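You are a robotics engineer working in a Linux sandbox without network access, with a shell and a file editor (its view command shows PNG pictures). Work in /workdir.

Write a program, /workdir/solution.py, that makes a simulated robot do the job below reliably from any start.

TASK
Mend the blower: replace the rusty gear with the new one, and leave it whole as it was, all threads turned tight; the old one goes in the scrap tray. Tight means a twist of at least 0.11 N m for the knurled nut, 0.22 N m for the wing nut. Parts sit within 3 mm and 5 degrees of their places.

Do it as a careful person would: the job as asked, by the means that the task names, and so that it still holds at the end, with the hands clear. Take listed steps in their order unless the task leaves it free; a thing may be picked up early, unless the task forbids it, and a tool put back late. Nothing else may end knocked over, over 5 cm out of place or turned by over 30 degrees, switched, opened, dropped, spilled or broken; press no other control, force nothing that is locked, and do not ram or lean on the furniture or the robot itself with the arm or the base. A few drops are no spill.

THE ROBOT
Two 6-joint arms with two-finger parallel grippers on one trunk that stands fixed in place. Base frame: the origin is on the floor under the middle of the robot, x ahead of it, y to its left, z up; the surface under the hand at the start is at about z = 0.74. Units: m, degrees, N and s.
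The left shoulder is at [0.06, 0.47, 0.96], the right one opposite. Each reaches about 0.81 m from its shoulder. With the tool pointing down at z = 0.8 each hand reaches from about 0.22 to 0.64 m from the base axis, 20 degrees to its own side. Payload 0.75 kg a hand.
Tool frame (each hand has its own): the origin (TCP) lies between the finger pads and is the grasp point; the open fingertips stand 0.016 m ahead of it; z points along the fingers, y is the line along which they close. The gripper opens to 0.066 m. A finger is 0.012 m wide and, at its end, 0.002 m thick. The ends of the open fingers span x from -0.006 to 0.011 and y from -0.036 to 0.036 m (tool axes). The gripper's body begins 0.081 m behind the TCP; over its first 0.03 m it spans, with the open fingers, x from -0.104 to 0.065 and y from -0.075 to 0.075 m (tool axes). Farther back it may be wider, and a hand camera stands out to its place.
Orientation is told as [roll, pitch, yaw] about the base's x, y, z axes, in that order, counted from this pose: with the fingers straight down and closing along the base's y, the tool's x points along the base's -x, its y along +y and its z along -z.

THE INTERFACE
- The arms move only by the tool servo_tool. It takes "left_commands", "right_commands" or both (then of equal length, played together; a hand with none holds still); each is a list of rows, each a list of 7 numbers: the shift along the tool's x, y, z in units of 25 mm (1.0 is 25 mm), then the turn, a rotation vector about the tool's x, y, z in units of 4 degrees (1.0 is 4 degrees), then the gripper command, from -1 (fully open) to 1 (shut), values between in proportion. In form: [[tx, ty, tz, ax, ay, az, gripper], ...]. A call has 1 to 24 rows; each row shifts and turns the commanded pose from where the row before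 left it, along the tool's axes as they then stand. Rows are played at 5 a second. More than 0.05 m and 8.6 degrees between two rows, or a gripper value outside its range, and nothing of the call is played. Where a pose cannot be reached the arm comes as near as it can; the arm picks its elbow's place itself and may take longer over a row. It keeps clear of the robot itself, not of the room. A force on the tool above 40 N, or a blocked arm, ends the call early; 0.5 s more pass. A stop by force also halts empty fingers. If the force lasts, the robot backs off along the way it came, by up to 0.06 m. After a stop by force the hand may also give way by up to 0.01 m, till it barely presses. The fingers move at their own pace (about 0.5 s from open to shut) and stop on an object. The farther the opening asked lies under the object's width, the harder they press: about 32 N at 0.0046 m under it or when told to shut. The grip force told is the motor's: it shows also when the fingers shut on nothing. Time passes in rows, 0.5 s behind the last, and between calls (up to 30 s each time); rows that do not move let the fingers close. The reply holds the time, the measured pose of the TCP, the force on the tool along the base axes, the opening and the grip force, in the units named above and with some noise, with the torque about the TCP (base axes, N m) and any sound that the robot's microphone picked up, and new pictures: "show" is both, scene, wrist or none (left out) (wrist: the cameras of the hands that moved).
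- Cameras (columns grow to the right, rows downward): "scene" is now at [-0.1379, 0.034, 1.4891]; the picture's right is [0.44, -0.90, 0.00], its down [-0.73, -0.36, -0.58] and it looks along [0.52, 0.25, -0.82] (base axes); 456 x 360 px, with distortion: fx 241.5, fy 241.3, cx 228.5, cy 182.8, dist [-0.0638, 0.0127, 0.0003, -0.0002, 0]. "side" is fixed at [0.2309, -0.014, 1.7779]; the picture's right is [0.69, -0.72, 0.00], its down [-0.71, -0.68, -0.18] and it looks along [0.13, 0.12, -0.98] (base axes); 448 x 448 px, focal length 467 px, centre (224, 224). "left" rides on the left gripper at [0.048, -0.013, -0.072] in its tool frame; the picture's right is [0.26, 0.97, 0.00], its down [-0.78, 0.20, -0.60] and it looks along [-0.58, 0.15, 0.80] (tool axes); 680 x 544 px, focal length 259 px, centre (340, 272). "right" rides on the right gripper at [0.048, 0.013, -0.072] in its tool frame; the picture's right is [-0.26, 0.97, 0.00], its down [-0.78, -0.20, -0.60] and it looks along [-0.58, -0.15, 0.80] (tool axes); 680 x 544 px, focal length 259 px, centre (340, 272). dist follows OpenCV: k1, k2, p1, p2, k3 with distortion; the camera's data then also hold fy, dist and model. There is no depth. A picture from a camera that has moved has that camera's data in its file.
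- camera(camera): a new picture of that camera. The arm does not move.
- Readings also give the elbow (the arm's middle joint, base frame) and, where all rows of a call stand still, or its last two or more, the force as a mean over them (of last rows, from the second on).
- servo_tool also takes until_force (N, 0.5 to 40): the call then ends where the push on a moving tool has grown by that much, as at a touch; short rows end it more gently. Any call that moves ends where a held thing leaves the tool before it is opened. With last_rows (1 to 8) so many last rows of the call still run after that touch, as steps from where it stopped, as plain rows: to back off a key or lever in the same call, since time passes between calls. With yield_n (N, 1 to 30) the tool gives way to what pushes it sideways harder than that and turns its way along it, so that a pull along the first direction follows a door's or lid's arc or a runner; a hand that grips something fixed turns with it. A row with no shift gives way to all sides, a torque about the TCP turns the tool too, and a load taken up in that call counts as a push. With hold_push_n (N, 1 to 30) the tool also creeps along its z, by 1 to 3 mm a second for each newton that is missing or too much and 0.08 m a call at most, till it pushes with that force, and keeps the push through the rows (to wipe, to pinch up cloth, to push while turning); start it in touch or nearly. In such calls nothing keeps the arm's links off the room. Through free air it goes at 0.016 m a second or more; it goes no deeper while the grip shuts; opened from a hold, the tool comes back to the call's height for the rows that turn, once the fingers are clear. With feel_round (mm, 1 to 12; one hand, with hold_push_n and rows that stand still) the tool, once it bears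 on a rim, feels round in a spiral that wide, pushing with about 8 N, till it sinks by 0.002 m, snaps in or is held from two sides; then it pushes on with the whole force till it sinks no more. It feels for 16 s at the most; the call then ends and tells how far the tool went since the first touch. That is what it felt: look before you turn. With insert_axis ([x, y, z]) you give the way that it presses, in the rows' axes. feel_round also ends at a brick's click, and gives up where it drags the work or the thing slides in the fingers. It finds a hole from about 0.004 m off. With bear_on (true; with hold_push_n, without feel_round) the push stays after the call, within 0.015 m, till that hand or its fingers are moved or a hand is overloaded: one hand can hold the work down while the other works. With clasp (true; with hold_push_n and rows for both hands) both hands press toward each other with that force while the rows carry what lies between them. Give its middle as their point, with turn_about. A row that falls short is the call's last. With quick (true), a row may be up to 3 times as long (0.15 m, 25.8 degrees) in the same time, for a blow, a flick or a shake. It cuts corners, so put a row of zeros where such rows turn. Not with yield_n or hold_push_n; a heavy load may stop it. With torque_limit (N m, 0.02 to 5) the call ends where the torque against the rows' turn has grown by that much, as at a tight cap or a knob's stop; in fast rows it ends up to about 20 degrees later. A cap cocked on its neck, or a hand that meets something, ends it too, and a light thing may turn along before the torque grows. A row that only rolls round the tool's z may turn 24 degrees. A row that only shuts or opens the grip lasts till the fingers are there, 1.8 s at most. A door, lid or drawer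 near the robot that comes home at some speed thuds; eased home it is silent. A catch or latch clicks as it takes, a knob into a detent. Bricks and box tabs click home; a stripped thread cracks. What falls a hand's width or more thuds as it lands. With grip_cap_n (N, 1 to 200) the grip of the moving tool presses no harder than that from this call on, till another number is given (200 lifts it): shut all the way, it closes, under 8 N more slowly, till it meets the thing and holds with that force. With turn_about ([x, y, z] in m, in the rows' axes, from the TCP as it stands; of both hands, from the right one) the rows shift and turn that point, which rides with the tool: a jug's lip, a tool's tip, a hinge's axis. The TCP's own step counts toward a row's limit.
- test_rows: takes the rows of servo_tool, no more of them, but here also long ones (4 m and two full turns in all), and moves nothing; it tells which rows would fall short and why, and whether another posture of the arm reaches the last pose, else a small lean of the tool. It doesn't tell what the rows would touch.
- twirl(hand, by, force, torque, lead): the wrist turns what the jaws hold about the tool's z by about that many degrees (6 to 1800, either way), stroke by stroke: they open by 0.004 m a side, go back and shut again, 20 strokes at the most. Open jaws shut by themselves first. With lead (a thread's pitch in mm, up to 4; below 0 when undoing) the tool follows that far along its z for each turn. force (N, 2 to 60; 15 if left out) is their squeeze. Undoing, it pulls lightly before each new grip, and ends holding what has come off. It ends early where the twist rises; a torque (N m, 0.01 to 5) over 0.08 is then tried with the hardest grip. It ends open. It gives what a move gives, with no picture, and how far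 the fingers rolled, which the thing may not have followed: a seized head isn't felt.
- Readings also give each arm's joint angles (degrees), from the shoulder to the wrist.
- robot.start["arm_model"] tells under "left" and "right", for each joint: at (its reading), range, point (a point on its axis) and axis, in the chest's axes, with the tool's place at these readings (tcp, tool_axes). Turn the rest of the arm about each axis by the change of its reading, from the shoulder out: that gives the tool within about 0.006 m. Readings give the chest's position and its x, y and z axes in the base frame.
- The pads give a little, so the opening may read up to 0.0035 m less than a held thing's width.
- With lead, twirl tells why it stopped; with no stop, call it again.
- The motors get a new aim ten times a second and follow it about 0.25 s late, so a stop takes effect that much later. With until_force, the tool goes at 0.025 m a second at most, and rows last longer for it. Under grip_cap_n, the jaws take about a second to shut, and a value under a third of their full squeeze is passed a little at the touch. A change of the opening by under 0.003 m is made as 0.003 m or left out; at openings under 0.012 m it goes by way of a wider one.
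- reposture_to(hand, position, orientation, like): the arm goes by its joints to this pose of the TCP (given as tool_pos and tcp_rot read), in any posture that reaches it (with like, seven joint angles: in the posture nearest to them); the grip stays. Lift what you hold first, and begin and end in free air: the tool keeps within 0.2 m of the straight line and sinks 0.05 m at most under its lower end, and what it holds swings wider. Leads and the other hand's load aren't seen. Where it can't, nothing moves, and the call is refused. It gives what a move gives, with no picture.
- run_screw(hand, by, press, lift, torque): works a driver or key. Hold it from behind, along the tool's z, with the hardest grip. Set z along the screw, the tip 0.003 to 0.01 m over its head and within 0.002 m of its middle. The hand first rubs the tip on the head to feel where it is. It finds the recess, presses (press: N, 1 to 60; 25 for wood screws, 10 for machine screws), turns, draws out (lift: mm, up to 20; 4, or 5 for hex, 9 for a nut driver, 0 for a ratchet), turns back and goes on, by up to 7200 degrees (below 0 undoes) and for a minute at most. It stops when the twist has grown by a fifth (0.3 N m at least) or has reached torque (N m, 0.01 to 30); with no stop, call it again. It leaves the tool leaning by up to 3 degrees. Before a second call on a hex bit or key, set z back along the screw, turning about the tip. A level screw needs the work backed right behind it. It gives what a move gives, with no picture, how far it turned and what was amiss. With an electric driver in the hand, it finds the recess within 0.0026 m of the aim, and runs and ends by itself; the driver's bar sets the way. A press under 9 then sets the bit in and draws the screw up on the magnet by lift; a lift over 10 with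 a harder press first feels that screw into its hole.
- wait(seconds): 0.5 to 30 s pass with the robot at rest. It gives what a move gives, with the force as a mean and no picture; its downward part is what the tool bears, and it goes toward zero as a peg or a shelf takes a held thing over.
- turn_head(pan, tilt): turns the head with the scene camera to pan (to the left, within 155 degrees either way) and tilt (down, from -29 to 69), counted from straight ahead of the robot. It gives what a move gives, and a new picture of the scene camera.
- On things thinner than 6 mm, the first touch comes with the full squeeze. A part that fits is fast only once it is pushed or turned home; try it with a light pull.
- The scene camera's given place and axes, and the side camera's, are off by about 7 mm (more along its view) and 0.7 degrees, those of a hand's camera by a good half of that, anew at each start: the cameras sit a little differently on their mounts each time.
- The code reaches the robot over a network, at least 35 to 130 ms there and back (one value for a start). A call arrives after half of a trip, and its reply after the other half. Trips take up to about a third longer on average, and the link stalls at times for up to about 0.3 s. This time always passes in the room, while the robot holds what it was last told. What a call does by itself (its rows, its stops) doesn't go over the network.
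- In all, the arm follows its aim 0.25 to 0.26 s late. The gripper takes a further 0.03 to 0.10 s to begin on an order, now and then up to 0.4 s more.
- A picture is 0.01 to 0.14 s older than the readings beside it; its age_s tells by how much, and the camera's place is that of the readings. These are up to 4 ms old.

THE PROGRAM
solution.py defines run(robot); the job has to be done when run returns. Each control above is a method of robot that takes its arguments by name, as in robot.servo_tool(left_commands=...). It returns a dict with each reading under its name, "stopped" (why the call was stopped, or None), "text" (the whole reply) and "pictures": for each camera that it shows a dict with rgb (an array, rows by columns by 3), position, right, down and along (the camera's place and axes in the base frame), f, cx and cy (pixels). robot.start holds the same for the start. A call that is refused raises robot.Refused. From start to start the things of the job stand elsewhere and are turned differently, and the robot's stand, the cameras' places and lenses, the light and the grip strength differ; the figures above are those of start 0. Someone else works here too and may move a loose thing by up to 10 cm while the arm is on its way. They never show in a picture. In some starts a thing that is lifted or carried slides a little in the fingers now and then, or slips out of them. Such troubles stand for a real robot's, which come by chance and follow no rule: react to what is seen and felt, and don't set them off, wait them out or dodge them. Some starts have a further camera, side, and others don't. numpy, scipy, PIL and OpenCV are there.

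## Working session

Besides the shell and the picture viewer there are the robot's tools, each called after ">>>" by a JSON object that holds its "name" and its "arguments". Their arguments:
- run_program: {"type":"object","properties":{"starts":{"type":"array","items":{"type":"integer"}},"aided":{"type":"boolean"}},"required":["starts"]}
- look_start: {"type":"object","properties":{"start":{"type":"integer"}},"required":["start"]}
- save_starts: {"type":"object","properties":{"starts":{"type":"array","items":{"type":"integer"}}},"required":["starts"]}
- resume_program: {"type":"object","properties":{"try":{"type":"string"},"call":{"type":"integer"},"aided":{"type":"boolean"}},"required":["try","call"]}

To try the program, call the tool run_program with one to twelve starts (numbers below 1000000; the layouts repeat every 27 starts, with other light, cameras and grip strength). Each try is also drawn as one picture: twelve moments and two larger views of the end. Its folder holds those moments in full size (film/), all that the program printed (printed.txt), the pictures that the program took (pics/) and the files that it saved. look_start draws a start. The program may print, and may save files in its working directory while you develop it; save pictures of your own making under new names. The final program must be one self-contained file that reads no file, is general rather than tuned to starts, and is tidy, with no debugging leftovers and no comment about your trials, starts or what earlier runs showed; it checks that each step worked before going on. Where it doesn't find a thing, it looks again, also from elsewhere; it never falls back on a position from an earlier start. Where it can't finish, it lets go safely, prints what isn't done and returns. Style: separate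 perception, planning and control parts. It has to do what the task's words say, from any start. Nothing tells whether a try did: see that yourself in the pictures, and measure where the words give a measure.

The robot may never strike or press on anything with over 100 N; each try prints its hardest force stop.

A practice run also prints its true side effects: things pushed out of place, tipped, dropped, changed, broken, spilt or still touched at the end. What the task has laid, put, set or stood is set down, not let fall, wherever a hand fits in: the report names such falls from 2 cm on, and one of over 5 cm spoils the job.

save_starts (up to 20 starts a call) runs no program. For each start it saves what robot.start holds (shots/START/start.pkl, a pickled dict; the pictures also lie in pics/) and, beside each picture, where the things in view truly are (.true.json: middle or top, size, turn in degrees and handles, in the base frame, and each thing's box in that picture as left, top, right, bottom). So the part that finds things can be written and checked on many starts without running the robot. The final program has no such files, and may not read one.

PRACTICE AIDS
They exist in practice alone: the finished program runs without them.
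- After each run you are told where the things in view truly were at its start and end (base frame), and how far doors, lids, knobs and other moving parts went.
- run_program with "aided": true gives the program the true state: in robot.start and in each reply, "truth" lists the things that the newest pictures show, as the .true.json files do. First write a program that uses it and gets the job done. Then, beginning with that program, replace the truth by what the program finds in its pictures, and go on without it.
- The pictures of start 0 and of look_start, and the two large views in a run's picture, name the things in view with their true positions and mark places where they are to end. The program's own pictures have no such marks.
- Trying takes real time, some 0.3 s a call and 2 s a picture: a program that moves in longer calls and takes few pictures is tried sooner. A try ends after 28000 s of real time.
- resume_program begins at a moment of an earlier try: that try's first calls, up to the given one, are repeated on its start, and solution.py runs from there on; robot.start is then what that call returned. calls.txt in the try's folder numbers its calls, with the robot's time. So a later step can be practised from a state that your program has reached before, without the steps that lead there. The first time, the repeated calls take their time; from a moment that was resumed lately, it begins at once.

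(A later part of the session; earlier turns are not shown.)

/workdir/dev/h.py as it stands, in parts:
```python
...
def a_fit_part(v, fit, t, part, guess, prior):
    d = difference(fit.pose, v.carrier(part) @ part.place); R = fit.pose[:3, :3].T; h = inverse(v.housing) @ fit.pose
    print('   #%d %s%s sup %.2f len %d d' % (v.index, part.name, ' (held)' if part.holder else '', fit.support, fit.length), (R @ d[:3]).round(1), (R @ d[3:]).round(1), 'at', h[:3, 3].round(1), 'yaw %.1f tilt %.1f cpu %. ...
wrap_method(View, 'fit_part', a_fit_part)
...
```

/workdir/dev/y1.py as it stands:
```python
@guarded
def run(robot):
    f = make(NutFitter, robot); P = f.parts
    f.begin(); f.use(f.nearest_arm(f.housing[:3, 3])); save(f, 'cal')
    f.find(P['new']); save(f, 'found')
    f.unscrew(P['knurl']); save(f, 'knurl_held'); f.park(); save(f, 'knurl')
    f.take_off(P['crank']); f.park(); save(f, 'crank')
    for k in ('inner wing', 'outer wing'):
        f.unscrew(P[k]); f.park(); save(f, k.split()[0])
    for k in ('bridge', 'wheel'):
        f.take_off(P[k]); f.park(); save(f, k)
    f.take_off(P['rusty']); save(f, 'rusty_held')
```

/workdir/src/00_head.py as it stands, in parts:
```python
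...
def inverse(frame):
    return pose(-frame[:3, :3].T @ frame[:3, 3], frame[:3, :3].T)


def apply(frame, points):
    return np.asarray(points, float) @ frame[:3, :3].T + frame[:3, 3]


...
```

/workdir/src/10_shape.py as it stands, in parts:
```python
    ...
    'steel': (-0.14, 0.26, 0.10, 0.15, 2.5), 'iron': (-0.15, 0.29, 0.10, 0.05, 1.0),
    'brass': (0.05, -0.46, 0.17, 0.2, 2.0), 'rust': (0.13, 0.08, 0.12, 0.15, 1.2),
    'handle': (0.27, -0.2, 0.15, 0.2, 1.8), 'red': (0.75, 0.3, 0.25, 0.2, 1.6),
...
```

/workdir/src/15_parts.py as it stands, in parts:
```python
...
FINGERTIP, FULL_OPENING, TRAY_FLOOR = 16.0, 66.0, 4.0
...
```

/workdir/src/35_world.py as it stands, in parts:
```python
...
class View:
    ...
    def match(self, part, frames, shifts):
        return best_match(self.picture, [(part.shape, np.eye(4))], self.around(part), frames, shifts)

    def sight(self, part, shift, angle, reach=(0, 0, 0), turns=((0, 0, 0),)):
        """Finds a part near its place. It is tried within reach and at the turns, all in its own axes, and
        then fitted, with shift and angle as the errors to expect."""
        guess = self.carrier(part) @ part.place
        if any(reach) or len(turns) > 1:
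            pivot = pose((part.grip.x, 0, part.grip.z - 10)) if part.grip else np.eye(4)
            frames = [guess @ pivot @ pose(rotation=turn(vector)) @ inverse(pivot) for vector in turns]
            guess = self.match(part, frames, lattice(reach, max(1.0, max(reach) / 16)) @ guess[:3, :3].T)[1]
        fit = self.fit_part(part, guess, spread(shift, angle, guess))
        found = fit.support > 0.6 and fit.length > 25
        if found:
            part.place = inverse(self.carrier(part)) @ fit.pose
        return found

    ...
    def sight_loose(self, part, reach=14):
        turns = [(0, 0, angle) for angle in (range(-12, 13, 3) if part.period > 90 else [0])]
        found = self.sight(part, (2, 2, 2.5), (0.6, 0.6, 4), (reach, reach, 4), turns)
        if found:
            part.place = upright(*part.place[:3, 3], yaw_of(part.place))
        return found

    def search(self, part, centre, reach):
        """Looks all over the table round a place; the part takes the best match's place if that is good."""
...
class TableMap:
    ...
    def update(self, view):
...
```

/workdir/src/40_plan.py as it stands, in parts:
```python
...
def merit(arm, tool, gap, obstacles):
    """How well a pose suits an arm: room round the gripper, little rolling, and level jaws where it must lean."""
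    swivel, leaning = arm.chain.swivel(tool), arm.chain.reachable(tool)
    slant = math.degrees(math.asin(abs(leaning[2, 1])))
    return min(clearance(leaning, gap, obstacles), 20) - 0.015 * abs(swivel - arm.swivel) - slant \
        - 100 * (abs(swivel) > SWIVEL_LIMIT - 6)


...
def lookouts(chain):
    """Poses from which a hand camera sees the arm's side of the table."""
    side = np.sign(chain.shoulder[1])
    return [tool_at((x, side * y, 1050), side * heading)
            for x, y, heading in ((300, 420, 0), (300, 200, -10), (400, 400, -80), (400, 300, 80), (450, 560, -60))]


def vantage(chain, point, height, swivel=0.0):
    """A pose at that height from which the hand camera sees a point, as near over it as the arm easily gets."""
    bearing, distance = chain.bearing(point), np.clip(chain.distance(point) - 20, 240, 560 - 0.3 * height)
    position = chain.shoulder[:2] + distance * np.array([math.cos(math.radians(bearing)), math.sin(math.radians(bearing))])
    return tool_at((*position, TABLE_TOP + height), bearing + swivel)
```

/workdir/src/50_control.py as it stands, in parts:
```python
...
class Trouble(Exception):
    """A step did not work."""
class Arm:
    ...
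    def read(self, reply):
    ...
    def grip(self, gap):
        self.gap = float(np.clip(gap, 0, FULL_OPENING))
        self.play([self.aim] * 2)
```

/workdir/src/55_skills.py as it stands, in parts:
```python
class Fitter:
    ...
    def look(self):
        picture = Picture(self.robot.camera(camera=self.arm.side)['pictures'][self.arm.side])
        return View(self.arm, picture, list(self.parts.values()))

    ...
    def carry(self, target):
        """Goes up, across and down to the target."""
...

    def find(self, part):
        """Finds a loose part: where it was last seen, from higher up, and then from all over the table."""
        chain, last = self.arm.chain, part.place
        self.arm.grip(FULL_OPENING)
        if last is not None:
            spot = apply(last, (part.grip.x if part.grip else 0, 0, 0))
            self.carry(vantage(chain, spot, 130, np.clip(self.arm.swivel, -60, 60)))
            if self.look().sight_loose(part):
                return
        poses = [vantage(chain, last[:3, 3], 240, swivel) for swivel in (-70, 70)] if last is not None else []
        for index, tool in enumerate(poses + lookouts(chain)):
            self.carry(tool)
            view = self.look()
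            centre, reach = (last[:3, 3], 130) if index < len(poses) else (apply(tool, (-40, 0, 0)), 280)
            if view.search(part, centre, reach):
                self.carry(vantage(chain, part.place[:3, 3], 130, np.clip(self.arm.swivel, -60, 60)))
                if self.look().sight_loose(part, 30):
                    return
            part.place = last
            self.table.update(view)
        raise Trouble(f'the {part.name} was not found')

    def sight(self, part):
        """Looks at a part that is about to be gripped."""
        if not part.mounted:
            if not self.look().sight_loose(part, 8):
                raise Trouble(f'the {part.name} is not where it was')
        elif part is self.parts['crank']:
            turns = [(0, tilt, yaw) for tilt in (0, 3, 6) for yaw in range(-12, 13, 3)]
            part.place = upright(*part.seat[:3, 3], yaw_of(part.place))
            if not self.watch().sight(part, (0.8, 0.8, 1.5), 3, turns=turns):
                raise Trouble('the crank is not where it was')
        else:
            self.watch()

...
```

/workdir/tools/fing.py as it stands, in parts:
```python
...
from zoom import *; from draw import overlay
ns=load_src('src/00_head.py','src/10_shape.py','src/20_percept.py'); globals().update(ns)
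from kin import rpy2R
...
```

View /workdir/out/a.png

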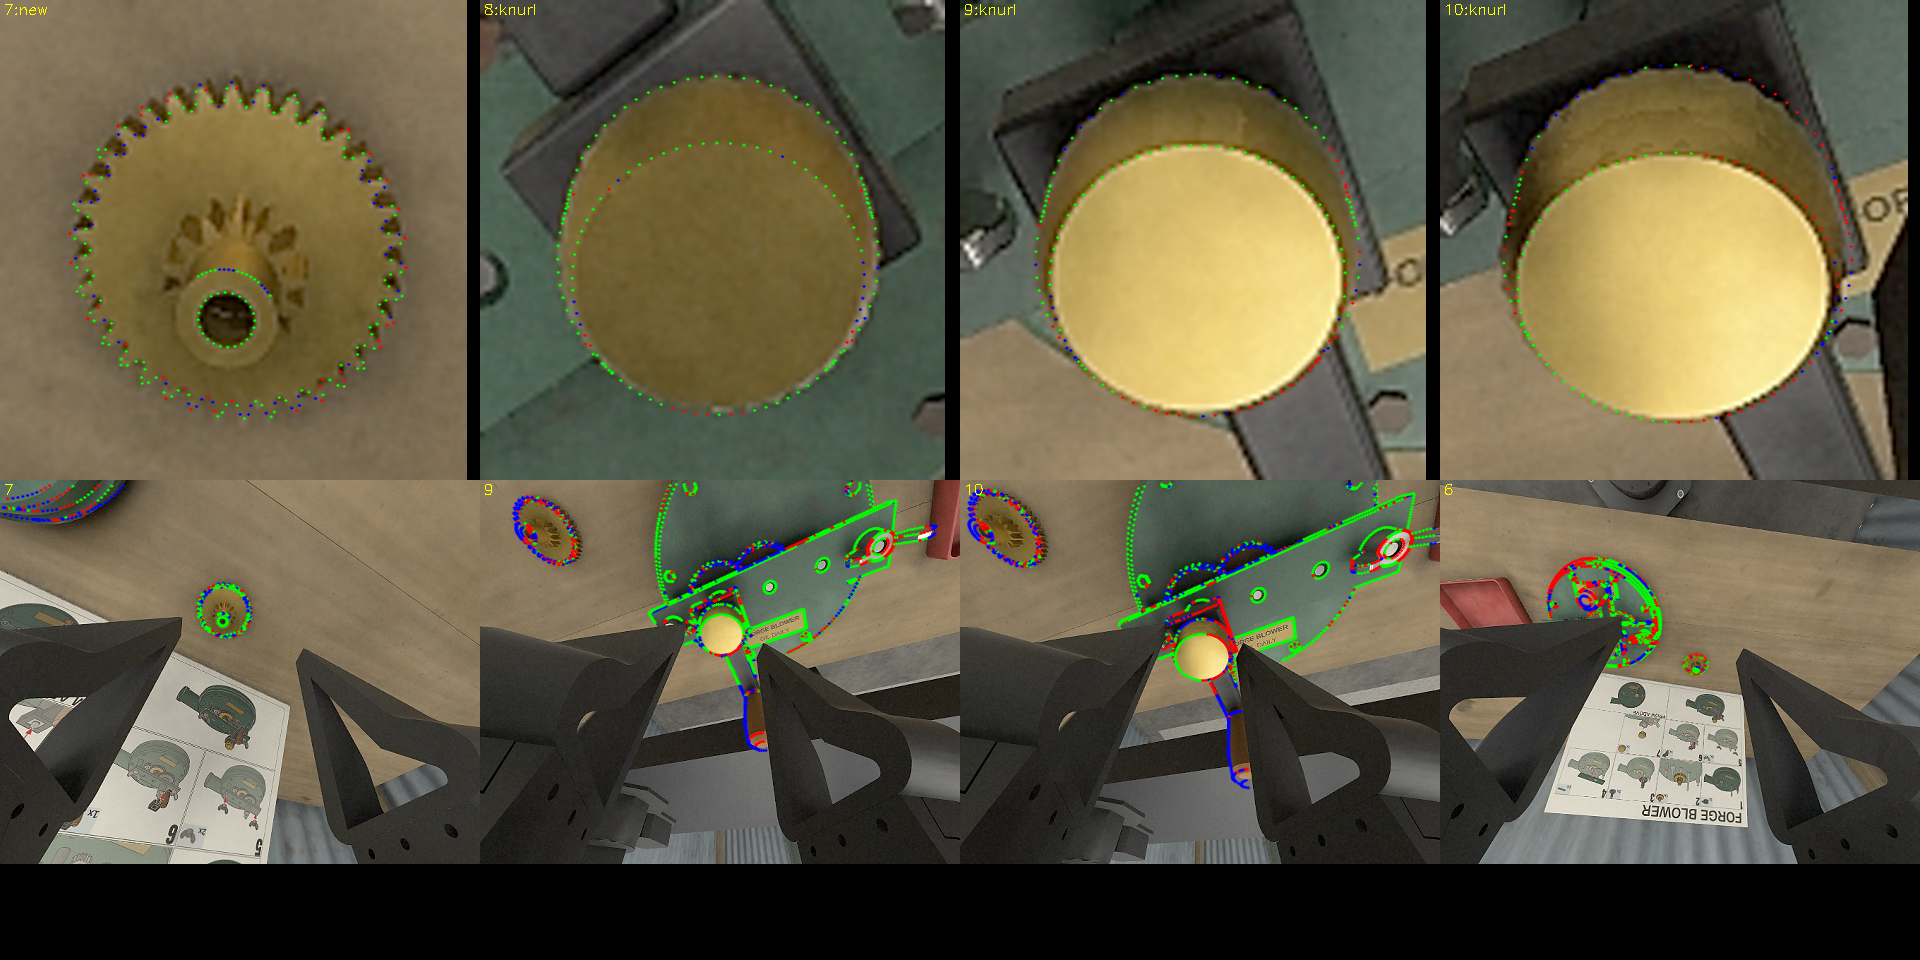

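```bash
cd /workdir; python - <<'EOF'
s=open('src/10_shape.py').read()
s=s.replace("'brass': (0.05, -0.46, 0.17, 0.2, 2.0)","'brass': (0.05, -0.46, 0.17, 0.15, 2.8)")
open('src/10_shape.py','w').write(s)
s=open('src/35_world.py').read()
s=s.replace("""        found = fit.support > 0.6 and fit.length > 25
""","""        found = fit.support > 0.45 and fit.length > 25 and self.match(part, [fit.pose], np.zeros((1, 3)))[0] > 0.25
""")
open('src/35_world.py','w').write(s)
s=open('dev/h.py').read()
s=s.replace("""sup %.2f len %d d' % (v.index, part.name, ' (held)' if part.holder else '', fit.support, fit.length)""","""sup %.2f len %d col %.2f d' % (v.index, part.name, ' (held)' if part.holder else '', fit.support, fit.length, v.match(part, [fit.pose], np.zeros((1, 3)))[0])""")
open('dev/h.py','w').write(s)
s=open('src/55_skills.py').read()
a=s.index("    def find(self, part):"); b=s.index("    def sight(self, part):")
s=s[:a]+'''    def look_closely(self, part, reach):
        """Hovers over a loose part's place; true if it is seen there."""
        spot, obstacles = apply(part.place, (part.grip.x if part.grip else 0, 0, 0)), self.obstacles()
        self.carry(max((vantage(self.arm.chain, spot, 130, swivel) for swivel in range(-150, 151, 30)),
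                       key=lambda tool: merit(self.arm, tool, FULL_OPENING, obstacles) + 30 * shows_well(tool, spot)))
        return self.look().sight_loose(part, reach)

    def find(self, part):
        """Finds a loose part: where it was last seen, from higher up, and then from all over the table."""
        chain, last = self.arm.chain, part.place
        self.arm.grip(FULL_OPENING)
        if last is not None and self.look_closely(part, 14):
            return
        near = [vantage(chain, last[:3, 3], 240, swivel) for swivel in (-70, 70)] if last is not None else []
        for index, tool in enumerate(near + lookouts(chain)):
            self.carry(tool)
            view = self.look()
            centre, reach = (last[:3, 3], 130) if index < len(near) else (apply(tool, (-40, 0, 0)), 280)
            if view.search(part, centre, reach) and self.look_closely(part, 30):
                return
            part.place = last
            self.table.update(view)
        raise Trouble(f'the {part.name} was not found')

'''+s[b:]
open('src/55_skills.py','w').write(s)
s=open('src/40_plan.py').read()
s+='''

def shows_well(tool, point):
    """Whether a point lies in the hand camera's picture and not behind a finger."""
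    x, y, z = apply(inverse(tool), point)
    return -0.45 * z < x < 0.45 * z and (abs(y) < 0.2 * z or x > 0.05 * z)
'''
open('src/40_plan.py','w').write(s)
EOF
tools/mk.sh dev/h.py dev/y1.py
```

```text
1703 solution.py
```

>>> {"name": "run_program", "arguments": {"starts": [4], "aided": true}}

```text
start 4: the program ran to its end; ended at 138 s after 92 calls; force stops 0; side effects: none; picture: runs/034_start4/film.png
truly, at the start (base frame, m): blower housing middle [0.404, 0.052, 0.81], turned -86.0 degrees; new gear middle [0.505, 0.27, 0.757], turned -135.0 degrees; crank wheel middle [0.399, 0.112, 0.836], turned -86.0 degrees; gear bridge middle [0.402, 0.08, 0.83], turned -86.0 degrees; crank middle [0.361, 0.11, 0.886], turned -176.0 degrees; knurled nut middle [0.399, 0.112, 0.879], turned -86.0 degrees; wing nut middle [0.396, 0.158, 0.846], turned -86.0 degrees; wing nut middle [0.407, 0.003, 0.846], turned -86.0 degrees; rusty gear middle [0.402, 0.072, 0.808], turned -86.0 degrees; tray top [0.409, -0.175, 0.744], turned -80.0 degrees; scrap tray middle [0.409, -0.175, 0.754], turned -80.0 degrees
truly, at the end (base frame, m): blower housing middle [0.403, 0.054, 0.81], turned -85.0 degrees; new gear middle [0.505, 0.27, 0.757], turned -135.0 degrees; crank wheel middle [0.398, 0.114, 0.836], turned -85.0 degrees; gear bridge middle [0.4, 0.082, 0.83], turned -85.0 degrees; crank middle [0.358, 0.111, 0.884], turned -175.0 degrees; knurled nut middle [0.398, 0.114, 0.887], turned 139.0 degrees; wing nut middle [0.394, 0.16, 0.846], turned -85.0 degrees; wing nut middle [0.407, 0.004, 0.846], turned -85.0 degrees; rusty gear middle [0.401, 0.074, 0.808], turned -85.0 degrees; tray top [0.409, -0.175, 0.744], turned -80.0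 degrees; blower leaflet middle [0.673, 0.203, 0.873], turned -95.0 degrees; scrap tray middle [0.409, -0.175, 0.754], turned -80.0 degrees
at [-40.3   0.  134.1] yaw -63.2 tilt 0.1 cpu 0.0
    lower True n=0 miss [ 0.3 -0.4 -0.  -0. ] tool [-40.4  -0.3 153.3] sw -169 lean 0.3 op 42.0 push -4.2 Tz 0.03
    settle True n=2 miss [ 0.2 -0.4 -0.  -0. ] tool [-40.4  -0.2 153.3] sw -169 lean 0.4 op 42.0 push -3.5 Tz 0.01
    grip 28.7 sq 33.0
  turned 338 tool [-40.6  -0.1 154. ] sw 169 lean 0.4 op 28.3 push 0.1 Tz -0.01 z 135.4
   #13 housing doubt 0.1 sup 0.91 len 666 [0.1 0.1 0. ] [-0.  -0.1  0.1] cpu 0.0
   #13 knurled nut sup 0.48 len 166 col 0.72 d [ 0.  -0.3 -0.1] [ 0.1  0.  -0.1] at [-40.3  -0.  135.4] yaw -84.8 tilt 0.1 cpu 0.0
    lower True n=0 miss [ 1.7 -1.8  0.   0. ] tool [-41.9  -1.6 154.4] sw -169 lean 0.3 op 41.6 push -4.9 Tz 0.06
    settle True n=3 miss [ 0.1 -0.4 -0.6 -0.1] tool [-40.4  -0.1 155. ] sw -169 lean 0.5 op 41.6 push -3.3 Tz 0.03
    grip 29.0 sq 33.1
  turned 338 tool [-39.7   0.4 155.9] sw 169 lean 0.9 op 28.7 push -4.4 Tz 0.01 z 136.6
   #14 housing doubt 0.1 sup 0.90 len 721 [-0.1 -0.2  0.1] [-0.1 -0.   0.1] cpu 0.0
   #14 knurled nut sup 0.56 len 186 col 0.72 d [ 0.2 -0.2 -0. ] [0. 0. 0.] at [-40.3  -0.1 136.5] yaw -106.5 tilt 0.1 cpu 0.0
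    lower True n=0 miss [ 0.3 -0.1 -0.6  0. ] tool [-40.1  -0.3 156.1] sw -169 lean 0.7 op 41.6 push -4.6 Tz 0.04
    settle True n=0 miss [ 0.3 -0.1 -0.6  0. ] tool [-40.1  -0.3 156.1] sw -169 lean 0.7 op 41.6 push -4.6 Tz 0.04
    grip 28.7 sq 33.3
  turned 339 tool [-40.3  -0.2 156.8] sw 169 lean 0.9 op 28.7 push -3.6 Tz -0.04 z 137.7
    travel None n=1 miss [ 2.  -1.8 10.8 -0.2] tool [-42.3  -2.1 158. ] sw 169 lean 0.7 op 28.7 push -28.2 Tz -0.05
   #15 housing doubt 0.1 sup 0.83 len 625 [-1.8 -0.9  0.1] [-0.2  0.3  0.2] cpu 0.0
   #15 knurled nut sup 0.37 len 128 col 0.68 d [ 0.4 -0.1  1.2] [0.  0.1 0. ] at [-40.3  -0.3 139. ] yaw -127.7 tilt 0.1 cpu 0.0
Traceback (most recent call last):
  File "solution.py", line 1688, in run
    try: body(robot)
         ~~~~^^^^^^^
  File "solution.py", line 1697, in run
    f.unscrew(P['knurl']); save(f, 'knurl_held'); f.park(); save(f, 'knurl')
    ~~~~~~~~~^^^^^^^^^^^^
  File "solution.py", line 1584, in unscrew
    turned += self.approach_nut(nut, 1, True)
              ~~~~~~~~~~~~~~~~~^^^^^^^^^^^^^^
  File "solution.py", line 1542, in approach_nut
    self.sight_nut(nut)
    ~~~~~~~~~~~~~~^^^^^
  File "solution.py", line 1517, in sight_nut
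    raise Trouble(f'the {nut.name} is not on its thread')
<run_path>.Trouble: the knurled nut is not on its thread
SAVED fail call 92 t 137.6
```

```bash
cd /workdir; wc -l src/*.py dev/h.py dev/y1.py; cat src/00_head.py src/10_shape.py src/15_parts.py
```

```text
  106 src/00_head.py
  128 src/10_shape.py
  128 src/15_parts.py
  229 src/20_percept.py
  141 src/30_kin.py
  203 src/35_world.py
  120 src/40_plan.py
  176 src/50_control.py
  366 src/55_skills.py
   94 dev/h.py
   12 dev/y1.py
 1703 total
"""Mend the forge blower: strip it down, swap the rusty gear for the new one and build it up again.

Lengths are in millimetres and angles in degrees; a pose is a 4 x 4 matrix.
The parts of this file: geometry, shapes, perception, planning, control, and the job itself.
"""
import math
from collections import namedtuple

import cv2
import numpy as np
from scipy.ndimage import distance_transform_edt
from scipy.spatial import ConvexHull
from scipy.spatial.transform import Rotation


# ======================================================================================
# Geometry
# ======================================================================================

UP = np.array([0.0, 0.0, 1.0])
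TOOL_DOWN = np.diag([-1.0, 1.0, -1.0])


def pose(position=(0, 0, 0), rotation=None):
    out = np.eye(4)
    out[:3, 3] = position
    if rotation is not None:
        out[:3, :3] = rotation
    return out


def turn(vector):
    return Rotation.from_rotvec(np.asarray(vector, float), degrees=True).as_matrix()


def turn_vector(rotation):
    return Rotation.from_matrix(rotation[:3, :3]).as_rotvec(degrees=True)


def upright(x, y, z, yaw=0.0):
    return pose((x, y, z), turn((0, 0, yaw)))


def inverse(frame):
    return pose(-frame[:3, :3].T @ frame[:3, 3], frame[:3, :3].T)


def apply(frame, points):
    return np.asarray(points, float) @ frame[:3, :3].T + frame[:3, 3]


def nudged(frame, step):
    """The frame shifted by step[:3] and turned about its own origin by step[3:], in its parent's axes."""
    return pose(frame[:3, 3] + step[:3], turn(step[3:]) @ frame[:3, :3])


def difference(frame, reference):
    """The step that nudges the reference into the frame."""
    return np.r_[frame[:3, 3] - reference[:3, 3], turn_vector(frame[:3, :3] @ reference[:3, :3].T)]


def yaw_of(frame):
    return math.degrees(math.atan2(frame[1, 0] - frame[0, 1], frame[0, 0] + frame[1, 1]))


def tool_at(position, heading):
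    """The pose of a tool that points straight down."""
    return pose(position, turn((0, 0, heading)) @ TOOL_DOWN)


def heading_of(tool):
    return yaw_of(tool[:3, :3] @ TOOL_DOWN)


def raised(frame, height):
    return pose(frame[:3, 3] + UP * height, frame[:3, :3])


def tilt_of(frame):
    return math.degrees(math.acos(np.clip(frame[2, 2], -1, 1)))


def wrap(angle, period=360.0):
    return (angle + period / 2) % period - period / 2


def unit(vectors):
    vectors = np.asarray(vectors, float)
    return vectors / np.maximum(np.linalg.norm(vectors, axis=-1, keepdims=True), 1e-12)


def norm(vector):
    return float(np.linalg.norm(vector))


def ring(radius, count, centre=(0, 0), start=0.0):
    angles = np.radians(start + np.arange(count) * 360.0 / count)
    return np.c_[np.cos(angles), np.sin(angles)] * radius + centre


def rectangle(x0, x1, y0, y1):
    return np.array([[x0, y0], [x1, y0], [x1, y1], [x0, y1]], float)


def at_height(outline, z):
    return np.c_[outline, np.full(len(outline), float(z))]


# ======================================================================================
# Shapes
# ======================================================================================

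# How each material looks beside the wooden table top: the shift of its hue, as log(red / green) and
# log(blue / green), how far that may stray, and its least and greatest relative brightness.
TABLE_HUE = (0.15, -0.29)
MATERIALS = {
    'table': (0.0, 0.0, 0.08, 0.3, 1.6), 'green': (-0.39, 0.13, 0.12, 0.15, 1.4),
    'label': (0.03, -0.34, 0.13, 0.4, 1.8), 'bolt': (-0.10, 0.21, 0.13, 0.15, 2.0),
    'steel': (-0.14, 0.26, 0.10, 0.15, 2.5), 'iron': (-0.15, 0.29, 0.10, 0.05, 1.0),
    'brass': (0.05, -0.46, 0.17, 0.15, 2.8), 'rust': (0.13, 0.08, 0.12, 0.15, 1.2),
    'handle': (0.27, -0.2, 0.15, 0.2, 1.8), 'red': (0.75, 0.3, 0.25, 0.2, 1.6),
    'paper': (-0.11, 0.18, 0.07, 1.3, 4.0), 'finger': (-0.15, 0.26, 0.12, 0.01, 0.45),
    'mirror': (-0.08, 0.06, 1.0, 0.15, 1.3), 'hole': (0.0, 0.0, 9.0, 0.01, 9.0), 'unknown': (0.0, 0.0, 9.0, 0.01, 9.0),
}
MATERIAL = {name: index for index, name in enumerate(MATERIALS)}
LOOKS = np.array(list(MATERIALS.values()))


class Shape:
    """A rigid body: convex solids, which hide things, and the edges that show in a picture."""

    def __init__(self):
        self.solids, self.cones = [], []
        self.corners, self.points, self.steps = np.zeros((3, 0, 3))

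    def solid(self, corners, material):
        corners = np.asarray(corners, float)
        planes = np.unique(ConvexHull(corners).equations.round(6), axis=0)
        centre = corners.mean(axis=0)
        radius = np.linalg.norm(corners - centre, axis=1).max()
        self.solids.append((planes, MATERIAL[material], centre, radius))
        if material != 'unknown':
            self.corners = np.vstack([self.corners, corners])

    def line(self, start, end, spacing=1.2):
        start, end = np.asarray(start, float), np.asarray(end, float)
        count = max(1, int(norm(end - start) / spacing + 0.37))
        step = (end - start) / count
        self.points = np.vstack([self.points, start + np.outer(np.arange(count) + 0.5, step)])
        self.steps = np.vstack([self.steps, np.tile(step, (count, 1))])

    def loop(self, corners, spacing=1.2):
        for start, end in zip(corners, np.roll(corners, -1, axis=0)):
            self.line(start, end, spacing)

    def circle(self, radius, z, centre=(0, 0)):
        count = 180 if radius > 40 else 72 if radius > 7 else 24
        self.points = np.vstack([self.points, at_height(ring(radius, count, centre), z)])
        self.steps = np.vstack([self.steps, at_height(ring(radius * 2 * math.pi / count, count, start=90), 0)])

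    def prism(self, outline, z0, z1, material, edges=True, spacing=1.2):
        low, high = at_height(outline, z0), at_height(outline, z1)
        self.solid(np.vstack([low, high]), material)
        if edges:
            self.loop(high, spacing)
        if edges and z1 - z0 > 1:
            self.loop(low, spacing)
            for start, end in zip(low, high):
                self.line(start, end, spacing)

    def lathe(self, profile, material, centre=(0, 0), edges=True):
        """A body of revolution about a vertical axis; the profile lists (radius, z) from the bottom up."""
        for (r0, z0), (r1, z1) in zip(profile, profile[1:]):
            if z1 > z0:
                sides = 48 if r0 > 40 else 24 if r0 > 7 else 12
                self.solid(np.vstack([at_height(ring(r0, sides, centre), z0),
                                      at_height(ring(r1, sides, centre), z1)]), material)
                if edges:
                    self.cones.append((*centre, r0, z0, r1, z1))
        for radius, z in profile if edges else ():
            self.circle(radius, z, centre)

    def hole(self, radius, z, centre=(0, 0), material='hole'):
        """A round patch on a level face: the mouth of a hole, or a face that looks unlike the body's sides."""
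        lift = 0.05 if material == 'hole' else 0.02
        self.prism(ring(radius, 24, centre), z - 0.1, z + lift, material, edges=False)
        self.circle(radius, z, centre)

    def cog(self, teeth, z0, z1, material, module=1.5):
        root, tip = module * (teeth / 2 - 1.25), module * (teeth / 2 + 1)
        tooth = np.array([[root - 0.1, -0.97 * module], [tip, -0.36 * module], [tip, 0.36 * module], [root - 0.1, 0.97 * module]])
        self.lathe([(root, z0), (root, z1)], material, edges=False)
        outline = []
        for angle in np.arange(teeth) * 360 / teeth:
            outline.extend(turned := tooth @ turn((0, 0, angle))[:2, :2].T)
            self.prism(turned, z0, z1, material, edges=False)
        self.loop(at_height(outline, z1), 1.5)

    def edges(self, eye):
        """Points on the edges and the steps along them, with the outlines of the cones as seen from the eye."""
        points, steps = [self.points], [self.steps]
        for x, y, r0, z0, r1, z1 in self.cones:
            radius = r0 + (r1 - r0) * (eye[2] - z0) / (z1 - z0)
            spread = math.acos(np.clip(radius / max(math.hypot(eye[0] - x, eye[1] - y), 1e-6), -1, 1))
            count = max(1, int((z1 - z0) / 1.2 + 0.37))
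            for side in (-spread, spread):
                angle = math.atan2(eye[1] - y, eye[0] - x) + side
                out = np.array([math.cos(angle), math.sin(angle)])
                step = np.r_[out * (r1 - r0), z1 - z0] / count
                points.append(np.r_[out * r0 + (x, y), z0] + np.outer(np.arange(count) + 0.5, step))
                steps.append(np.tile(step * (0.05 < spread < math.pi - 0.05), (count, 1)))
        return np.vstack(points), np.vstack(steps)


def cast(bodies, eye, directions):
    """Follows rays into (shape, pose) bodies; gives the distance, material and normal of each first hit."""
    distance = np.full(len(directions), np.inf)
    material = np.full(len(directions), MATERIAL['table'])
    normal = np.tile(UP, (len(directions), 1))
    for shape, frame in bodies:
        origin, rays = apply(inverse(frame), eye), directions @ frame[:3, :3]
        for planes, kind, centre, radius in shape.solids:
            offset = centre - origin
            near = np.flatnonzero(offset @ offset - (rays @ offset) ** 2 < radius ** 2)
            if not len(near):
                continue
            slope = rays[near] @ planes[:, :3].T
            crossing = -(planes[:, :3] @ origin + planes[:, 3]) / np.where(np.abs(slope) < 1e-9, 1e-9, slope)
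            entries = np.where(slope <= -1e-9, crossing, -np.inf)
            enter, leave = entries.max(axis=1), np.where(slope > -1e-9, crossing, np.inf).min(axis=1)
            hit = (enter < leave) & (enter > 0) & (enter < distance[near])
            distance[near[hit]], material[near[hit]] = enter[hit], kind
            normal[near[hit]] = planes[entries[hit].argmax(axis=1), :3] @ frame[:3, :3].T
    return distance, material, normal


TABLE_TOP = 740.0
POST_X, GEAR_X, FAN_X, STUD_XS, BRIDGE_X = -40.0, 0.5, 39.5, (-86.0, 70.0), -8.0
HANDLE_TOP, POST_TOP, SQUARE_TOP, HUB_TOP, STUD_TOP, PIN_TOP = 178.0, 140.2, 129.6, 118.0, 104.0, 93.0
THREAD_PITCH = 1.25


def finger_outline(opening, length=1.0):
    """The tapering ends of both fingers in the tool's frame; length is the share of the taper to model."""
    shape = Shape()
    for side in (-1, 1):
        mirror, apart = np.array([1, side, 1]), np.array([0, opening / 2, 0])
        tip = (at_height(rectangle(-2.0, 7.9, 0.0, 1.9), FINGERTIP) + apart) * mirror
        root = (np.array([[-19.7, 4.8, -35], [18.4, 5.9, -35], [18.4, 23.4, -35], [-19.7, 23.4, -35]]) + apart) * mirror
        root = tip + (root - tip) * length
        rest = [(x, y, z) for x, z in ((24, -38), (24, -64), (-30, -64), (-21, -38)) for y in (5, 28)]
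        shape.solid(np.vstack([tip, root]), 'finger')
        shape.solid(np.vstack([root, (rest + apart) * mirror]), 'unknown')
        shape.loop(tip, 1.0)
        for start, end in zip(tip[::2], root[::2]):
            shape.line(start, start + 0.8 * (end - start), 1.0)
    return shape


def finger_screen(side):
    """What one finger hides, with a small margin, from its inner face outward."""
    shape, mirror = Shape(), np.array([1, side, 1])
    waist = [(-21, 4.3, -35), (19, 5.2, -35), (19.5, 24.5, -35), (-21, 24.5, -35)]
    root = [(x, y, z) for x, z in ((24, -45), (24, -56), (19.5, -62), (19.5, -80), (-30, -60), (-30, -80))
            for y in (5.5, 27)]
    shape.solid(np.vstack([at_height(rectangle(-2.4, 8.3, -0.2, 2.2), FINGERTIP + 0.3), waist]) * mirror, 'unknown')
    shape.solid(np.vstack([waist, root]) * mirror, 'unknown')
    return shape


def housing_shape():
    shape = Shape()
    shape.lathe([(97, 0), (101, 4), (101, 22), (106, 22), (106, 28), (101, 28), (101, 46), (97, 50)], 'green')
    for centre in ring(88, 8, start=22):
        shape.prism(ring(4.6, 6, centre, 30), 50, 53, 'bolt')
    shape.prism(rectangle(-35, 35, -72, -48), 50, 50.3, 'label')
    shape.solid([(x, 60 + y, 26 + z) for x in (40, 146) for y, z in ring(25, 12)], 'green')
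    for x in STUD_XS:
        shape.lathe([(8, 50), (8, 86)], 'iron', (x, 0))
    for x, top in [(POST_X, POST_TOP), (GEAR_X, PIN_TOP), (FAN_X, PIN_TOP)] + [(x, STUD_TOP) for x in STUD_XS]:
        shape.lathe([(4, 50), (4, top - 1), (3, top)], 'mirror', (x, 0), False)
        shape.hole(3, top, (x, 0), 'steel')
    shape.lathe([(8.5, 50), (8.5, 62)], 'unknown', (POST_X, 0), False)
    shape.lathe([(14, 52), (14, 60)], 'unknown', (FAN_X, 0), False)
    return shape


def gear_shape(material):
    shape = Shape()
    shape.cog(36, 0, 8, material)
    shape.lathe([(12, 8), (12, 18)], 'unknown', edges=False)
    shape.lathe([(7.8, 18), (7.8, 33)], material)
    shape.hole(4.3, 33)
    return shape


def wheel_shape():
    shape = Shape()
    shape.cog(40, 0, 8, 'iron')
    shape.lathe([(12, 8), (12, 56)], 'iron')
    shape.prism(rectangle(-7.85, 7.85, -7.85, 7.85), 56, 67.6, 'steel')
    shape.hole(4.7, 67.6)
    return shape


def bridge_shape():
    shape = Shape()
    shape.prism(rectangle(-92, 92, -19, 19), 0, 8, 'green')
    for x in (POST_X, GEAR_X, FAN_X, *STUD_XS):
        shape.hole(12.55 if x == POST_X else 4.55, 8, (x - BRIDGE_X, 0))
    return shape


def wing_nut_shape():
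    shape = Shape()
    shape.lathe([(9.4, 0), (7.85, 11.7)], 'mirror')
    shape.hole(7.85, 11.7, material='steel')
    shape.hole(4.35, 11.7)
    ear = np.array([(7.5, 11.2), (13, 22.6), (17.7, 24.2), (21.8, 21.5), (22.4, 16.4), (17.8, 8), (8, 2)])
    for side in (-1, 1):
        faces = np.array([[(side * x, y, z) for x, z in ear] for y in (-1.8, 1.8)])
        shape.solid(faces.reshape(-1, 3), 'mirror')
        shape.solid(faces[:, :5].reshape(-1, 3) * (1, 0.97, 1) + (0, 0, 0.1), 'steel')
        for face in faces:
            for start, end in zip(face, face[1:]):
                shape.line(start, end)
    return shape


def crank_shape():
    shape = Shape()
    shape.prism(rectangle(-15.9, 15.9, -15.9, 15.9), 0, 12, 'iron')
    shape.prism(rectangle(-9.15, 9.15, -9.15, 9.15), 11.9, 12.05, 'hole')
    shape.prism(rectangle(15.9, 88, -7.85, 7.85), 0, 8, 'iron')
    shape.lathe([(7.8, 8), (11.5, 38), (10.5, 54), (6, 58)], 'handle', (78.5, 0))
    return shape


def knurled_nut_shape():
    shape = Shape()
    shape.lathe([(13.6, 0), (15, 3.4), (15, 13), (13.3, 17)], 'brass')
    return shape


def tray_shape():
    shape = Shape()
    shape.prism(rectangle(-70, 70, -50, 50), 0, TRAY_FLOOR, 'red')
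    for wall in ((-70, -67, -50, 50), (67, 70, -50, 50), (-70, 70, -50, -47), (-70, 70, 47, 50)):
        shape.prism(rectangle(*wall), TRAY_FLOOR, 28, 'red', edges=False)
    shape.loop(at_height(rectangle(-70, 70, -50, 50), 28), 2.5)
    return shape


def backdrop_shape():
    shape = Shape()
    shape.prism(rectangle(-600, 600, -600, 600), 200, 210, 'hole', edges=False)
    return shape


FINGERTIP, FULL_OPENING, TRAY_FLOOR = 16.0, 66.0, 4.0
FINGER_SCREENS = {side: finger_screen(side) for side in (-1, 1)}
HOUSING, BACKDROP = housing_shape(), backdrop_shape()
```

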